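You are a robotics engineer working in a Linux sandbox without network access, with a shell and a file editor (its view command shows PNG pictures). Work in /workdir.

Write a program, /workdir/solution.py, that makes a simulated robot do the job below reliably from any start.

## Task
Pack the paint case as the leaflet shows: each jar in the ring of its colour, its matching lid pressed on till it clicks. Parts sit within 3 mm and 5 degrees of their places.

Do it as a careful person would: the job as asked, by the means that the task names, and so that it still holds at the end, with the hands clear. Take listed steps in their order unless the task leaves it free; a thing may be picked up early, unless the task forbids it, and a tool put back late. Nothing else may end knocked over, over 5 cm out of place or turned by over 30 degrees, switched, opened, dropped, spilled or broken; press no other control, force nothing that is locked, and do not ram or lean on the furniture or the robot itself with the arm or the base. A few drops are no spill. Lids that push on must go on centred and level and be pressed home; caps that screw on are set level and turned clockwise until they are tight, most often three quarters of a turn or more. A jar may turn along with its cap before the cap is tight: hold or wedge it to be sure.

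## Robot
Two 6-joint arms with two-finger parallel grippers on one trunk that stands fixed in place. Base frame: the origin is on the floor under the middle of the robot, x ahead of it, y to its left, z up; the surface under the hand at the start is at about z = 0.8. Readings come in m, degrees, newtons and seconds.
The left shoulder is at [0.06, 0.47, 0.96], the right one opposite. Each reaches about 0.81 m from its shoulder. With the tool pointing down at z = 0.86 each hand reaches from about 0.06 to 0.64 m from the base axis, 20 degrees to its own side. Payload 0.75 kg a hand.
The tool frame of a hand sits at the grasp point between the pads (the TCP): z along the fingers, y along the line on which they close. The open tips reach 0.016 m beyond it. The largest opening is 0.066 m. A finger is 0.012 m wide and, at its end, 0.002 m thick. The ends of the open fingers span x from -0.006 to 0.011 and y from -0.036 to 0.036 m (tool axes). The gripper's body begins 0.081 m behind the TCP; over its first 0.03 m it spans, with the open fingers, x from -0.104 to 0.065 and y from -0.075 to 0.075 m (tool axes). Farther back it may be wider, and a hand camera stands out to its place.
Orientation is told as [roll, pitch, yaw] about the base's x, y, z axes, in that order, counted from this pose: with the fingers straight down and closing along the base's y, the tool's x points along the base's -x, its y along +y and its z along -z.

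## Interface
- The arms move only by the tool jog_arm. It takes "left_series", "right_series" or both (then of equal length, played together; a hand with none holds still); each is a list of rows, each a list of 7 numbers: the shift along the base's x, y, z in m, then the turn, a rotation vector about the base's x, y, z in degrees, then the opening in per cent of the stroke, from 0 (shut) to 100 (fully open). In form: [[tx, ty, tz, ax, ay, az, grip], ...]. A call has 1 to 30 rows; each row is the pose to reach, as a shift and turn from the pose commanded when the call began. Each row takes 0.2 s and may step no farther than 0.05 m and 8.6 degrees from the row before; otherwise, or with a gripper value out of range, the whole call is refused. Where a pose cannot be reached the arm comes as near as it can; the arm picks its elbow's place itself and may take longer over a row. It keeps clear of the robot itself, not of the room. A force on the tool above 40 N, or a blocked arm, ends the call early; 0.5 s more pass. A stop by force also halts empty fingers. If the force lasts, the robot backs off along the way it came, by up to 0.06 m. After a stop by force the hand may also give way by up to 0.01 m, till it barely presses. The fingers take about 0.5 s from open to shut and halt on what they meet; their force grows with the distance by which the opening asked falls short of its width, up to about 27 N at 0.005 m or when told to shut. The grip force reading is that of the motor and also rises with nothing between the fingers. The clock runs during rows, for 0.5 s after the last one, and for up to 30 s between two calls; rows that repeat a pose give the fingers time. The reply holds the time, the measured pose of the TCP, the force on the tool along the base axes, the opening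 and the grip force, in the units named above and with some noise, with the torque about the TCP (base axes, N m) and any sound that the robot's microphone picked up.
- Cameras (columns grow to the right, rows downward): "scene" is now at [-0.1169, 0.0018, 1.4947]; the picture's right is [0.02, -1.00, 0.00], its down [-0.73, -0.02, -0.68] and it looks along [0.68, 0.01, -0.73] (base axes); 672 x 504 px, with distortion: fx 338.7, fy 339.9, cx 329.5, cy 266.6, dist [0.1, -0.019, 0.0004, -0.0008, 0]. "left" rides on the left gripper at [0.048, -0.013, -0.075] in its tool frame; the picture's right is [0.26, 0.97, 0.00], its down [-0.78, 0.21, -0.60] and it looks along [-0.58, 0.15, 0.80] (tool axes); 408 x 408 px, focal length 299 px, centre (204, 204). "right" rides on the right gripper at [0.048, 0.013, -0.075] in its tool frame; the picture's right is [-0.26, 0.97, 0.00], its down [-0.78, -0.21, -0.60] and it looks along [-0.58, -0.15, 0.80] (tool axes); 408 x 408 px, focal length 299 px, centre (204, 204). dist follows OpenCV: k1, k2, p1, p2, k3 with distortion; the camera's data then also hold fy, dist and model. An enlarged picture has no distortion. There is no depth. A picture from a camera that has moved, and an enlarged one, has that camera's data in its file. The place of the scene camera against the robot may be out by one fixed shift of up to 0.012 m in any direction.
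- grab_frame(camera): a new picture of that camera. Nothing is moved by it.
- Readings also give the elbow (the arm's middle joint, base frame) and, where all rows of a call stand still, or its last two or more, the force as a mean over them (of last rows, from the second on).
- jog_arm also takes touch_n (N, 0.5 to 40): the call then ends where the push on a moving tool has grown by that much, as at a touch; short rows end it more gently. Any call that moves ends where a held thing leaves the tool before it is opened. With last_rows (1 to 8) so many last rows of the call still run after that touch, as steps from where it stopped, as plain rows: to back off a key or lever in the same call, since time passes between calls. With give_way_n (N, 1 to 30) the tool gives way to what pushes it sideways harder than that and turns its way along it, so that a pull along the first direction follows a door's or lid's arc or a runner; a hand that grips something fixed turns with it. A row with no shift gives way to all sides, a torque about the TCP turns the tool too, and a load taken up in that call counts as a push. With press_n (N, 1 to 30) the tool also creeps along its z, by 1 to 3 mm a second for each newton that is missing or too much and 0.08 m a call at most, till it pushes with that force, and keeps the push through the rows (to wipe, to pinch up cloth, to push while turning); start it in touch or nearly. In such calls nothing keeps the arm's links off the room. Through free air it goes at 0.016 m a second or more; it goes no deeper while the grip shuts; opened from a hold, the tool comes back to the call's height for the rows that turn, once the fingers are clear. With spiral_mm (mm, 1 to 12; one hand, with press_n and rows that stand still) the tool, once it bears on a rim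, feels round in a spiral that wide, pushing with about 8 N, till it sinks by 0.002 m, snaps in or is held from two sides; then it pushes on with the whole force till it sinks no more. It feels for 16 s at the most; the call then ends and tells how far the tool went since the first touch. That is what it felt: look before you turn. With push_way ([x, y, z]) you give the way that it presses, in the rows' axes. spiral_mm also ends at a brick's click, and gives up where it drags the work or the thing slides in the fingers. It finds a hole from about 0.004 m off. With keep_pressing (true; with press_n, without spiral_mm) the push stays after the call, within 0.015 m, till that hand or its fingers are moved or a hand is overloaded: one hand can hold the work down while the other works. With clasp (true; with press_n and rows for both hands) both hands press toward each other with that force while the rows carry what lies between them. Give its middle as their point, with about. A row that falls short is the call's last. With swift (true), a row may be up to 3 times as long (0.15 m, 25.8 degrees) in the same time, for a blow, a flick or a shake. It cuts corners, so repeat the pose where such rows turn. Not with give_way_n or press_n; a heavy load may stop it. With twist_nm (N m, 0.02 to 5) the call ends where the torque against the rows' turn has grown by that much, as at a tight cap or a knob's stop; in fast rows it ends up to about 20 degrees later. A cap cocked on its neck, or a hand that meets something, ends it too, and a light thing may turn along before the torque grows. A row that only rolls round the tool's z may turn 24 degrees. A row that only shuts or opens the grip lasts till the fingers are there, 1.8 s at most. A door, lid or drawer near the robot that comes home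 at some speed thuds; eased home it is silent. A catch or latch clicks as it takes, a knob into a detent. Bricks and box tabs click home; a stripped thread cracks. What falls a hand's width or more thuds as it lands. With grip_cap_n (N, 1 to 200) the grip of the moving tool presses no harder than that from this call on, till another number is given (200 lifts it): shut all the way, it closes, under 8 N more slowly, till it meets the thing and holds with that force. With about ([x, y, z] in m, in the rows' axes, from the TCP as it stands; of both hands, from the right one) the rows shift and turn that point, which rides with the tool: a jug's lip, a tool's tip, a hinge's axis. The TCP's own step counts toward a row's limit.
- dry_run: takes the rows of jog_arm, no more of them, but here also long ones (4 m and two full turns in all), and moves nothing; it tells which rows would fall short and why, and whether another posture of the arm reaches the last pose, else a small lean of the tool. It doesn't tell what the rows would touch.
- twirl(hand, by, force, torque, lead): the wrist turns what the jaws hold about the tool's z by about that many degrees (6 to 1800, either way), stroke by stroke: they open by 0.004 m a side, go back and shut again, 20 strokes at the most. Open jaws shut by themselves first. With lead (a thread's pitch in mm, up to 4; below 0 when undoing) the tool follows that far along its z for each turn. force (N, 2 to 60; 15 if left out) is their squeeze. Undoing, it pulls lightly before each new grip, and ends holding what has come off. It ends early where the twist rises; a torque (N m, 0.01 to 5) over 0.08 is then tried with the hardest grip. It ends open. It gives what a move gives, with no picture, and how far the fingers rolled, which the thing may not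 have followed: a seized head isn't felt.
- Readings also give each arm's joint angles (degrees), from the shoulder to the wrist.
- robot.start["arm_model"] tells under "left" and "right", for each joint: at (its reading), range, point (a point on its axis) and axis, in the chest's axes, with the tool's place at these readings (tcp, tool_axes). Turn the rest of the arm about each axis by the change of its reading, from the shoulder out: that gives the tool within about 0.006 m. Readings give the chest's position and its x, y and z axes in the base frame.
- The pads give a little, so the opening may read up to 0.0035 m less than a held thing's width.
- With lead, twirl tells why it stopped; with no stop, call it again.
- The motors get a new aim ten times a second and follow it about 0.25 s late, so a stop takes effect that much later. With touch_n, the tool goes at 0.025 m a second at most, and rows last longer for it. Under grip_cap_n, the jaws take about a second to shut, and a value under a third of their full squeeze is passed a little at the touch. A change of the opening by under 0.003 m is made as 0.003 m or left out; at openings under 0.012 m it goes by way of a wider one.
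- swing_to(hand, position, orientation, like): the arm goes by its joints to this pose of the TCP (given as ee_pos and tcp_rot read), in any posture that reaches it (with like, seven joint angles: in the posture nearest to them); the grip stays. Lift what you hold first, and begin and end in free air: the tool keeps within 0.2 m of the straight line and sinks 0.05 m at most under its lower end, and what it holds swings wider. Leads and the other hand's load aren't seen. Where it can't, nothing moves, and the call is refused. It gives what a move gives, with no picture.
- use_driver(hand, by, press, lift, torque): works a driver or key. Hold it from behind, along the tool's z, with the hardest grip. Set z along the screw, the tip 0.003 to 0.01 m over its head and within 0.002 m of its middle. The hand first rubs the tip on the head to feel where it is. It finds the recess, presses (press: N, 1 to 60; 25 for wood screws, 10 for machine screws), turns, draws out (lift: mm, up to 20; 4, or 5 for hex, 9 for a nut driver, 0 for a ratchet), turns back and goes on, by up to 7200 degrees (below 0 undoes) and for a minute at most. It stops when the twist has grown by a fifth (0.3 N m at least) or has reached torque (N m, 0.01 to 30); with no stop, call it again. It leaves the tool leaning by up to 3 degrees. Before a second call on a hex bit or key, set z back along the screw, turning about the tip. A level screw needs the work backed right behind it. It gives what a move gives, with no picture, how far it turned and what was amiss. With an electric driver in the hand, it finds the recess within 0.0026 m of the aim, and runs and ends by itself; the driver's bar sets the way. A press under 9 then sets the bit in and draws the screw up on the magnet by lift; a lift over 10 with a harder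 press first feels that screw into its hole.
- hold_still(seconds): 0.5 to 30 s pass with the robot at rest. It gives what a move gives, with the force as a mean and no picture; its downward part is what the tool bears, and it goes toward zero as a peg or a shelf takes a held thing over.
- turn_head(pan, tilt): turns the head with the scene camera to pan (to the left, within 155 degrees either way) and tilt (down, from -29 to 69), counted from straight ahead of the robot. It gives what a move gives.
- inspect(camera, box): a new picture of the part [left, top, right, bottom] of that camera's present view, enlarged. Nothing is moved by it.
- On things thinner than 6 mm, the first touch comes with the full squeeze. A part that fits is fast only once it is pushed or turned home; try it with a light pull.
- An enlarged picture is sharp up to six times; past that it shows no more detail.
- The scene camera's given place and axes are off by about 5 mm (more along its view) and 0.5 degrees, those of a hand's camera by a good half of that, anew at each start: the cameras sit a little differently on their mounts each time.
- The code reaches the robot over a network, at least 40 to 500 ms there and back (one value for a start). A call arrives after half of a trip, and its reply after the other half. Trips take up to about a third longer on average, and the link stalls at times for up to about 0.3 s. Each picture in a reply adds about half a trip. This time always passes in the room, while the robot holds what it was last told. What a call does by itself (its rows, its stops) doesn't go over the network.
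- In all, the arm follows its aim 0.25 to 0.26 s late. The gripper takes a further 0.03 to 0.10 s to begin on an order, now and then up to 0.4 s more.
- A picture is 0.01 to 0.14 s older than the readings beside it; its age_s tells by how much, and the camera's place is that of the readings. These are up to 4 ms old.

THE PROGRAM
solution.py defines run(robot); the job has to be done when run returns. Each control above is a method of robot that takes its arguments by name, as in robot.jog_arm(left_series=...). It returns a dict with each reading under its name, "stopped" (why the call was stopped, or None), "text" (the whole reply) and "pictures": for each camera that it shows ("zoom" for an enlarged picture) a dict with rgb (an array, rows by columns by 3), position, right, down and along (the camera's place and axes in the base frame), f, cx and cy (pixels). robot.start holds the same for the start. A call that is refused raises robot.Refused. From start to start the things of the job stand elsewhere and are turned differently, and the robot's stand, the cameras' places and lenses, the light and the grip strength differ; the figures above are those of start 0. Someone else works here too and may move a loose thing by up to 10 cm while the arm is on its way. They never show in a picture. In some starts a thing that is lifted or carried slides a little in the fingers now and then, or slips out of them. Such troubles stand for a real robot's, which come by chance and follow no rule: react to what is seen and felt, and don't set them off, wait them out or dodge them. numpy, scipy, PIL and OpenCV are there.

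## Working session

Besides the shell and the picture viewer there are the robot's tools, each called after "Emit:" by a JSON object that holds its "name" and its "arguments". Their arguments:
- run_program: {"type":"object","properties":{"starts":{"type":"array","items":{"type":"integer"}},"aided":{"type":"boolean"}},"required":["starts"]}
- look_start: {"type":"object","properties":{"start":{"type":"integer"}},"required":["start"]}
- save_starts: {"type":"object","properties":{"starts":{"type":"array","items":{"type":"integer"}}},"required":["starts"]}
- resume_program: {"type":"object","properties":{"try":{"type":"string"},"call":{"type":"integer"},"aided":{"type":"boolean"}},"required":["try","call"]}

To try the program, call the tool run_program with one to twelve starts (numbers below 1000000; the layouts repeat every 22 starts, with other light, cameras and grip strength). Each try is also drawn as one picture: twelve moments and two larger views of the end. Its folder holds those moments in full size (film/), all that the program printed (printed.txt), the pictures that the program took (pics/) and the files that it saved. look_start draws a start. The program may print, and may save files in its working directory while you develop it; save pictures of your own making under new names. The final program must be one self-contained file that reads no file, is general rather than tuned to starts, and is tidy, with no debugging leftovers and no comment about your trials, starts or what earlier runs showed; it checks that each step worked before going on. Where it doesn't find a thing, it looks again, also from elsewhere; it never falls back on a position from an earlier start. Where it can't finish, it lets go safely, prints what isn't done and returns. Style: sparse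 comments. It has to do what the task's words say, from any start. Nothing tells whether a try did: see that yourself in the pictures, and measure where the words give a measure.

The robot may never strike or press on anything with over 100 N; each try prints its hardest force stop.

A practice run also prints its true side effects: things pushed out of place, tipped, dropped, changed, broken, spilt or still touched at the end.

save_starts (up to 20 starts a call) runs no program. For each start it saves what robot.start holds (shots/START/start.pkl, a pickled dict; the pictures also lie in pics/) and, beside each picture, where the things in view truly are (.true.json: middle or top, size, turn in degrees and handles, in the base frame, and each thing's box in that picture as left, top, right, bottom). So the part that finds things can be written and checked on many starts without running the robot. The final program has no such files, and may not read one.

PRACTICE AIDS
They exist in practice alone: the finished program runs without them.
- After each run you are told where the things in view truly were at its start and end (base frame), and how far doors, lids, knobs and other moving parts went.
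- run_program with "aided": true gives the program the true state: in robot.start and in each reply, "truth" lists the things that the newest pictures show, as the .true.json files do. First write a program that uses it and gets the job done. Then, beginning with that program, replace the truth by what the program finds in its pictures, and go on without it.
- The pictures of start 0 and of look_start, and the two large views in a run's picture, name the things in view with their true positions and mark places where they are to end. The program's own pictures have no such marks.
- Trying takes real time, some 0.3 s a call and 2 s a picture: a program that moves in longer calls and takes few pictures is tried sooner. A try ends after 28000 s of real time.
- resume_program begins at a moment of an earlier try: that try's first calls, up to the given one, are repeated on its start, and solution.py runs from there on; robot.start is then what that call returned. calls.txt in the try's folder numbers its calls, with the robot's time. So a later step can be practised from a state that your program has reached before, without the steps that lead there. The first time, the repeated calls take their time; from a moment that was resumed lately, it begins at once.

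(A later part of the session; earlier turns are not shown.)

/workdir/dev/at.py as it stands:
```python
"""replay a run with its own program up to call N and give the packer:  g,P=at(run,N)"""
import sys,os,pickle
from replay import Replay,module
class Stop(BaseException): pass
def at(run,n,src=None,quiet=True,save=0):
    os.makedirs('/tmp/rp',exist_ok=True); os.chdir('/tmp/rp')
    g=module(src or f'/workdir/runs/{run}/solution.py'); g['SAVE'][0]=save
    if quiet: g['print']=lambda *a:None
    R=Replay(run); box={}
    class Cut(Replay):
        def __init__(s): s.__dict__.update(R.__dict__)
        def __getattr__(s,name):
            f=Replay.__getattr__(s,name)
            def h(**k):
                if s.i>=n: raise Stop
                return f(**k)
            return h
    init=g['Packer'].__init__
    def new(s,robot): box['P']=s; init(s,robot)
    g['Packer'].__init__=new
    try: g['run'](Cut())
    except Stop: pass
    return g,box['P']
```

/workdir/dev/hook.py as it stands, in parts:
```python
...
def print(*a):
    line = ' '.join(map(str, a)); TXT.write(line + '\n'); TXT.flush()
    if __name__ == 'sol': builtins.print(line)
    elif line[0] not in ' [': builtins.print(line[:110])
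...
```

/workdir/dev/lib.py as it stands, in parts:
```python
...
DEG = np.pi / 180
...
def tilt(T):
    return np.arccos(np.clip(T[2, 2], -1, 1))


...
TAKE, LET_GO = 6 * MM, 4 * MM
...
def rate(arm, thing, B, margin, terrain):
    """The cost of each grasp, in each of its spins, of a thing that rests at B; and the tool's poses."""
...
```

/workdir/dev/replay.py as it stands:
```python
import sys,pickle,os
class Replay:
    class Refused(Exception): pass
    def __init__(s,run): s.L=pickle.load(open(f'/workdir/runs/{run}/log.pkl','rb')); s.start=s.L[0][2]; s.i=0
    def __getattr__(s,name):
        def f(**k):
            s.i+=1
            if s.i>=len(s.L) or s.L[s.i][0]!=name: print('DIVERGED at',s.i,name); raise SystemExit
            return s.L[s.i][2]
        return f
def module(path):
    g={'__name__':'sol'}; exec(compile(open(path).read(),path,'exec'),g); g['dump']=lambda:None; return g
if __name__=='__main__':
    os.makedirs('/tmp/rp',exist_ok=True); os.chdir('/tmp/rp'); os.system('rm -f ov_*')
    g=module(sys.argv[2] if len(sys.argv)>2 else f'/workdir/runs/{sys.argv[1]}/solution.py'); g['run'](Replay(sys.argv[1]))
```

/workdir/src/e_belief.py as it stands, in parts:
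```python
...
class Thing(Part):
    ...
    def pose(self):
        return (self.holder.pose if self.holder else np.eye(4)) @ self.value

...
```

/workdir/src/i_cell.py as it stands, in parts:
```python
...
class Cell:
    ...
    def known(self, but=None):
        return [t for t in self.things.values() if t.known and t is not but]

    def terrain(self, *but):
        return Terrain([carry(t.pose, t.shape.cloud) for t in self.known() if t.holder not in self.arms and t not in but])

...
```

View /tmp/b.jpg

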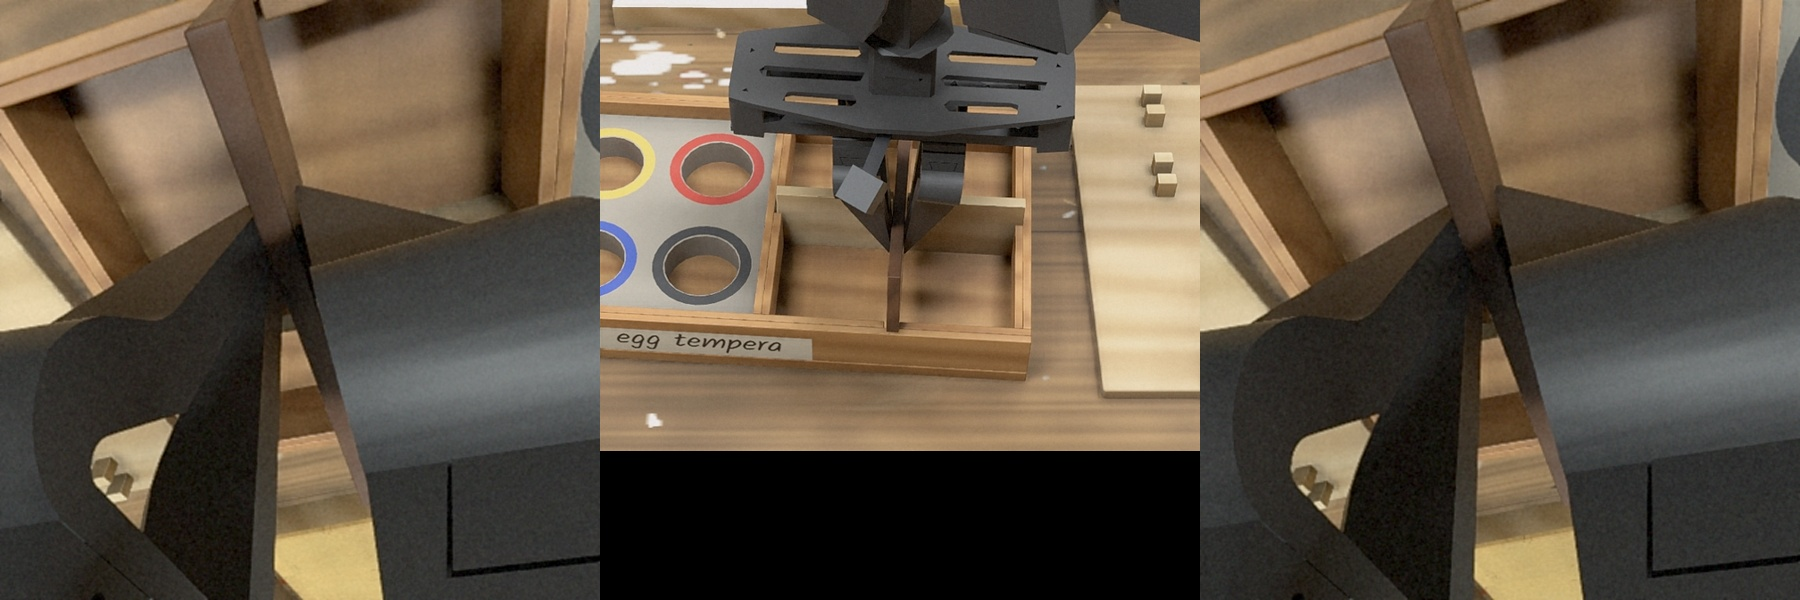

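```bash
cd /workdir && grep -B3 -A0 "caught" runs/019_start[01]/log.txt -h | cut -c1-110; grep -h -E "(sunk|placed) (muller|bottle|cup|soap|dark)" runs/019_start[017]/log.txt | cut -c1-120; cat /tmp/bash_jobs.1000/b92bcdc7e17f/stdout
```

```text
  [39] ready pale divider [-0.97 -0.02 30.04  0.07  0.2   0.16] lean 16
  [40] peck pale divider 26 ok [ 1.29  0.18 22.71 -0.32  0.12 -0.12]
  [42] ends pale divider [-3.2  -2.95] [ 1.38  0.05 22.92 -0.45  0.13 -0.19]
the pale divider is caught on the way down
--
  [360] deliver white jar cost 0.2 stop 0 w 34.5 
  [367] ready white jar [-0.22 -0.98 13.61 -0.13  0.2   0.  ] lean 7
  [368] peck white jar 16 ok [ 0.04 -0.55 13.61  0.02  0.18  0.  ]
the white jar is caught on the way down
--
  [323] peck muller 40 STUCK [-0.34  0.71 41.48  0.3   0.36  0.  ]
  [326] ready muller [ 1.61 -0.76 36.79 -0.3  -0.31  0.  ] lean 15
  [327] peck muller 40 ok [ 1.66  1.17 35.94  0.03 -0.19  0.  ]
the muller is caught on the way down
  [329] deliver muller cost 0.2 stop 0 w 27.0 
  [336] ready muller [-0.85  0.84 45.23  0.31  0.29  0.  ] lean 16
  [337] peck muller 40 ok [ 0.31 -0.78 38.29 -0.17  0.25  0.  ]
the muller is caught on the way down
  [96] sunk dark divider [-0.29  0.42 -0.47 -0.46  0.31 -0.09] true@96 [-0.56  0.67  4.  ] tilt 1
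  [99] placed dark divider [-0.15  0.52 -0.58 -0.4  -0.08  0.07] true@99 [-0.56  0.67 -0.  ] tilt 0
  [121] sunk muller [-2.68 -0.47  1.36  0.13  0.55  0.  ] true@121 [-2.16 -1.56  0.  ] tilt 0
  [124] placed muller [-1.59 -0.66  0.89 -0.11 -1.2   0.  ] true@124 [-2.16 -1.56 -0.  ] tilt 0
  [146] sunk muller [-1.17  1.89  1.84  0.38  0.38  0.  ] true@146 [-1.37  0.53 -0.  ] tilt 0
  [149] placed muller [-0.65  1.52  1.66 -0.01 -0.62  0.  ] true@149 [-1.48  1.53 -0.  ] tilt 0
  [171] sunk bottle [ 1.09  2.67  0.74  0.32 -0.24  0.  ] true@171 [ 0.8   2.25 -0.1 ] tilt 0
  [174] placed bottle [ 1.98  1.93  1.41  0.31 -0.37  0.  ] true@174 [ 1.8   2.35 -0.1 ] tilt 0
  [196] sunk bottle [ 0.36  0.88  0.91  0.36 -0.09  0.  ] true@196 [-0.09  1.15 -0.1 ] tilt 0
  [199] placed bottle [ 0.86  0.75  1.09  0.14 -0.39  0.  ] true@199 [-0.09  1.15 -0.1 ] tilt 0
  [247] sunk cup [-2.38 -0.2   1.55  0.02  0.47  0.  ] true@247 [-1.92 -0.92  0.5 ] tilt 1
  [250] placed cup [-0.75 -1.31  1.11  0.16 -0.08  0.  ] true@250 [-0.82 -1.81  0.5 ] tilt 0
  [272] sunk soap [ 0.2  -0.51  0.71 -0.35  0.35  0.03] true@272 [-0.63 -0.3   0.25] tilt 1
  [275] placed soap [ 0.76 -0.32  1.57  0.83  0.22 -0.14] true@275 [-0.53 -1.29  0.25] tilt 0
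  [249] sunk dark divider [ 0.2   0.93 -2.2   0.45  0.29  0.03] true@249 [ 0.26 -0.5  -0.  ] tilt 0
  [252] placed dark divider [ 0.41  1.17 -2.11  0.74  0.52 -0.06] true@252 [ 0.26 -0.5  -0.  ] tilt 0
  [275] sunk muller [-3.35  0.28  1.49  0.24  0.83  0.  ] true@275 [-2.3   0.25 -0.  ] tilt 0
  [278] placed muller [-2.75  0.47  0.84  0.11 -1.05  0.  ] true@278 [-2.23 -0.75 -0.  ] tilt 0
  [301] sunk muller [-2.14  1.85  1.59  0.37  0.54  0.  ] true@301 [-1.37  1.32 -0.  ] tilt 0
  [304] placed muller [-1.34  1.84  1.31  0.23 -0.87  0.  ] true@304 [-1.37  1.32  0.  ] tilt 0
  [351] sunk muller [-1.54  0.58  2.03 -0.09  0.55  0.  ] true@351 [-0.31  0.39 -0.  ] tilt 1
  [354] placed muller [-0.33  0.5   1.06 -0.72 -0.72  0.  ] true@354 [-0.31  0.39 -0.  ] tilt 0
  [376] sunk bottle [-0.2  -0.07  0.5   0.05  0.01  0.  ] true@376 [ 0.89 -0.2  -0.1 ] tilt 0
  [379] placed bottle [ 0.45  0.11  0.8  -0.05 -0.28  0.  ] true@379 [ 0.89 -0.2  -0.1 ] tilt 0
  [406] sunk cup [-0.16 -0.26  1.24  0.04  0.22  0.  ] true@406 [ 0.64 -0.72  0.5 ] tilt 0
  [409] placed cup [ 0.38 -0.28  1.16  0.08 -0.05  0.  ] true@409 [ 0.64 -0.72  0.5 ] tilt 0
  [431] sunk soap [ 0.12  0.45  1.96  0.14 -0.12  0.66] true@431 [-0.3   0.55  0.25] tilt 0
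  [434] placed soap [0.6  0.8  2.39 0.43 0.08 0.49] true@434 [-0.3   0.55  0.25] tilt 0
  [456] sunk soap [0.95 1.87 1.74 0.26 0.28 0.06] true@456 [0.63 1.61 0.25] tilt 0
  [459] placed soap [1.38 2.86 2.29 0.96 0.08 0.1 ] true@459 [0.63 1.61 0.25] tilt 0
  [481] sunk soap [-0.71 -0.18  2.23  0.22  0.28  0.2 ] true@481 [-2.29  0.41  0.25] tilt 0
  [484] placed soap [-1.16 -0.74  2.71 -0.92  0.31  0.06] true@484 [-2.29  0.41  0.25] tilt 0
  [506] sunk soap [ 0.76  1.31  1.73  0.32 -0.01 -0.61] true@506 [-0.36  1.54  0.25] tilt 1
  [509] placed soap [ 1.19  2.11  2.14  1.26  0.16 -0.91] true@509 [0.63 1.61 0.25] tilt 0
  [83] sunk dark divider [ 0.56  0.08 -2.08 -0.08  0.1  -0.11] true@83 [-0.23 -0.92  1.  ] tilt 1
  [86] placed dark divider [ 0.6  -0.26 -2.51 -0.57  0.11 -0.07] true@86 [-0.23 -0.92 -0.  ] tilt 0
  [113] sunk dark divider [ 0.77  0.4   0.96  0.41  0.31 -0.22] true@113 [ 0.9  -0.07  4.  ] tilt 1
  [116] placed dark divider [ 0.47  0.24  0.43 -0.02 -0.29 -0.02] true@116 [-0.09  0.07  0.  ] tilt 0
  [138] sunk muller [-0.97  2.01  0.73  0.55 -0.07  0.  ] true@138 [-1.4   0.92 -0.  ] tilt 1
  [141] placed muller [-0.85  0.61  0.35  0.04 -0.09  0.  ] true@141 [-0.41  0.78 -0.  ] tilt 0
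  [167] sunk bottle [-0.18  0.82  0.63  0.21  0.15  0.  ] true@167 [ 0.24  1.06 -0.1 ] tilt 0
  [170] placed bottle [ 0.7   0.66  1.37  0.26 -0.27  0.  ] true@170 [ 0.24  1.06 -0.1 ] tilt 0
  [206] sunk cup [ 0.87  1.63  1.46  0.11 -0.28  0.  ] true@206 [0.02 2.05 0.5 ] tilt 0
  [209] placed cup [ 1.01  1.3   1.26  0.12 -0.13  0.  ] true@209 [1.01 1.91 0.5 ] tilt 0
  [231] sunk soap [ 0.76  0.54  1.06  0.11  0.09 -0.3 ] true@231 [1.38 0.21 1.25] tilt 2
  [234] placed soap [ 1.45  0.21  1.89  1.68  0.34 -0.27] true@234 [ 1.24 -0.78  0.25] tilt 0
```

```bash
cat /tmp/bash_jobs.1000/b92bcdc7e17f/stdout; cd /workdir/dev; cat > t18.py <<'E'
from at import *
import numpy as np,cv2
g,P=at('019_start7',389); globals().update({k:v for k,v in g.items() if k[0]!='_' and k!='print'})
np.set_printoptions(precision=2,suppress=True,linewidth=170)
th=P.things['green jar']; print(th.pose)
for t in P.known():
    if not t.holder: print(t.name,t.pose[:3,3]*1e3,round(tilt(t.pose)/DEG))
ter=P.terrain(th)
for arm in P.arms:
    c,tools=rate(arm,th,th.pose,TAKE,ter); print(arm.name,c.min(1)[:25].round())
    print((P.route.held[P.arms.index(arm)][:25]).round())
cv2.imwrite('/tmp/b.jpg',(P.map.rgb[:600,200:1200,::-1]*255).clip(0,255).astype('u1'))
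E
timeout 550 python3 t18.py
```

```text
019_start1 42s
   muller [ 7. -3. -2.] tilt 16/17 (0.73, 16, (514, -387)) [(0.68, 72, (488, -371))]
   soap [ 1. -0.  1.] tilt 3/0 (0.49, 2, (385, -235)) [(0.32, 25, (370, -104))]
019_start4 40s
   muller [ 4. -3. -3.] tilt 1/0 (0.83, 1, (467, -417)) [(0.72, 81, (443, -400))]
019_start7 36s
   soap [ 2. -2. -4.] tilt 2/0 (0.49, 2, (291, -263)) [(0.37, 75, (320, -280))]
   pale divider [ 2. -2. -4.] tilt 0/0 (0.61, 0, (403, -239)) [(0.52, 1, (511, -217))]
020_start209 43s
   MISSING yellow lid [(-0.17, 52, (492, -171)), (-0.17, 50, (473, -170)), (-0.19, 93, (493, -169))]
020_start210 37s
   MISSING yellow lid [(0.02, 19, (592, -269)), (-0.01, 57, (649, -343)), (-0.03, 89, (646, -338))]
020_start212 37s
   white jar WRONG [3. 2. 5.] tilt 30/0 (0.68, 30, (419, 234)) [(0.44, 28, (334, 300))]
020_start213 37s
   pale divider [ 3. -1. -4.] tilt 1/0 (0.61, 1, (574, -227)) [(0.5, 1, (668, -206))]
020_start215 36s
   yellow lid WRONG [-6. -6.  9.] tilt 41/22 (0.67, 40, (279, 371)) [(0.0, 0, (550, -640))]
020_start216 41s
   yellow lid WRONG [-5. -5. 10.] tilt 39/16 (0.72, 39, (259, 310)) [(-0.0, 0, (535, -719))]
   red lid WRONG [-3. -1.  5.] tilt 42/25 (0.66, 41, (383, 199)) []
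020_start217 36s
   white jar WRONG [ 6.  3. -0.] tilt 28/0 (0.66, 28, (497, 280)) [(0.51, 42, (410, 370))]
   black jar [-3. -1.  0.] tilt 91/90 (0.53, 92, (595, 307)) [(0.44, 91, (698, 103))]
   MISSING yellow lid [(0.06, 60, (713, -416)), (-0.01, 91, (707, -342)), (-0.02, 14, (713, -339))]
[[-0.09 -0.05  0.99  0.5 ]
 [ 1.   -0.    0.09  0.27]
 [-0.    1.    0.05  0.81]
 [ 0.    0.    0.    1.  ]]
case [408.81  44.35 799.9 ] 0
mill [ 370.49 -505.08  804.97] 1
rack [629.68 405.47 803.29] 1
green jar [499.04 266.12 810.26] 87
yellow lid [310.72 359.12 797.55] 1
red lid [381.71 285.61 796.23] 1
green lid [375.47 354.25 805.58] 2
blue lid [300.59 254.09 800.56] 1
white lid [272.73 527.58 808.  ] 16
black lid [266.36 422.23 807.64] 18
left [1005. 1004. 1005. 1004. 1004. 1003. 1004. 1003. 1003. 1002. 1003. 1002. 1003. 1002. 1002.   97.   97.   95.   95.   99.   99.   98.   98.   97.   97.]
[0. 0. 0. 0. 0. 0. 0. 1. 1. 1. 1. 2. 7. 2. 6. 6. 6. 6. 6. 6. 6. 6. 6. 6. 6.]
right [1005. 1004. 1004. 1004. 1004. 1003. 1003. 1003. 1003. 1003. 1003. 1002. 1002. 1002. 1002. 1002. 1002. 1002. 1002. 1002. 1002. 1002. 1002. 1002. 1002.]
[3. 3. 3. 3. 3. 3. 3. 4. 4. 4. 4. 4. 7. 5. 6. 6. 6. 6. 6. 6. 6. 6. 6. 6. 6.]
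```

```bash
cd /workdir/dev; python3 - <<'E'
import cv2,numpy as np
ims=[]
for n,box in (('7',(0,0,760,480)),('217',(0,60,760,540)),('210',(0,150,760,630)),('216',(0,150,760,630))):
    a=cv2.imread(f'/tmp/d_{n}.jpg'); a=np.pad(a,((0,700),(0,0),(0,0))); ims.append(a[box[1]:box[3],box[0]:box[2]])
cv2.imwrite('/tmp/b.jpg',np.vstack([np.hstack(ims[:2]),np.hstack(ims[2:])]))
E
```

```text
(no output)
```

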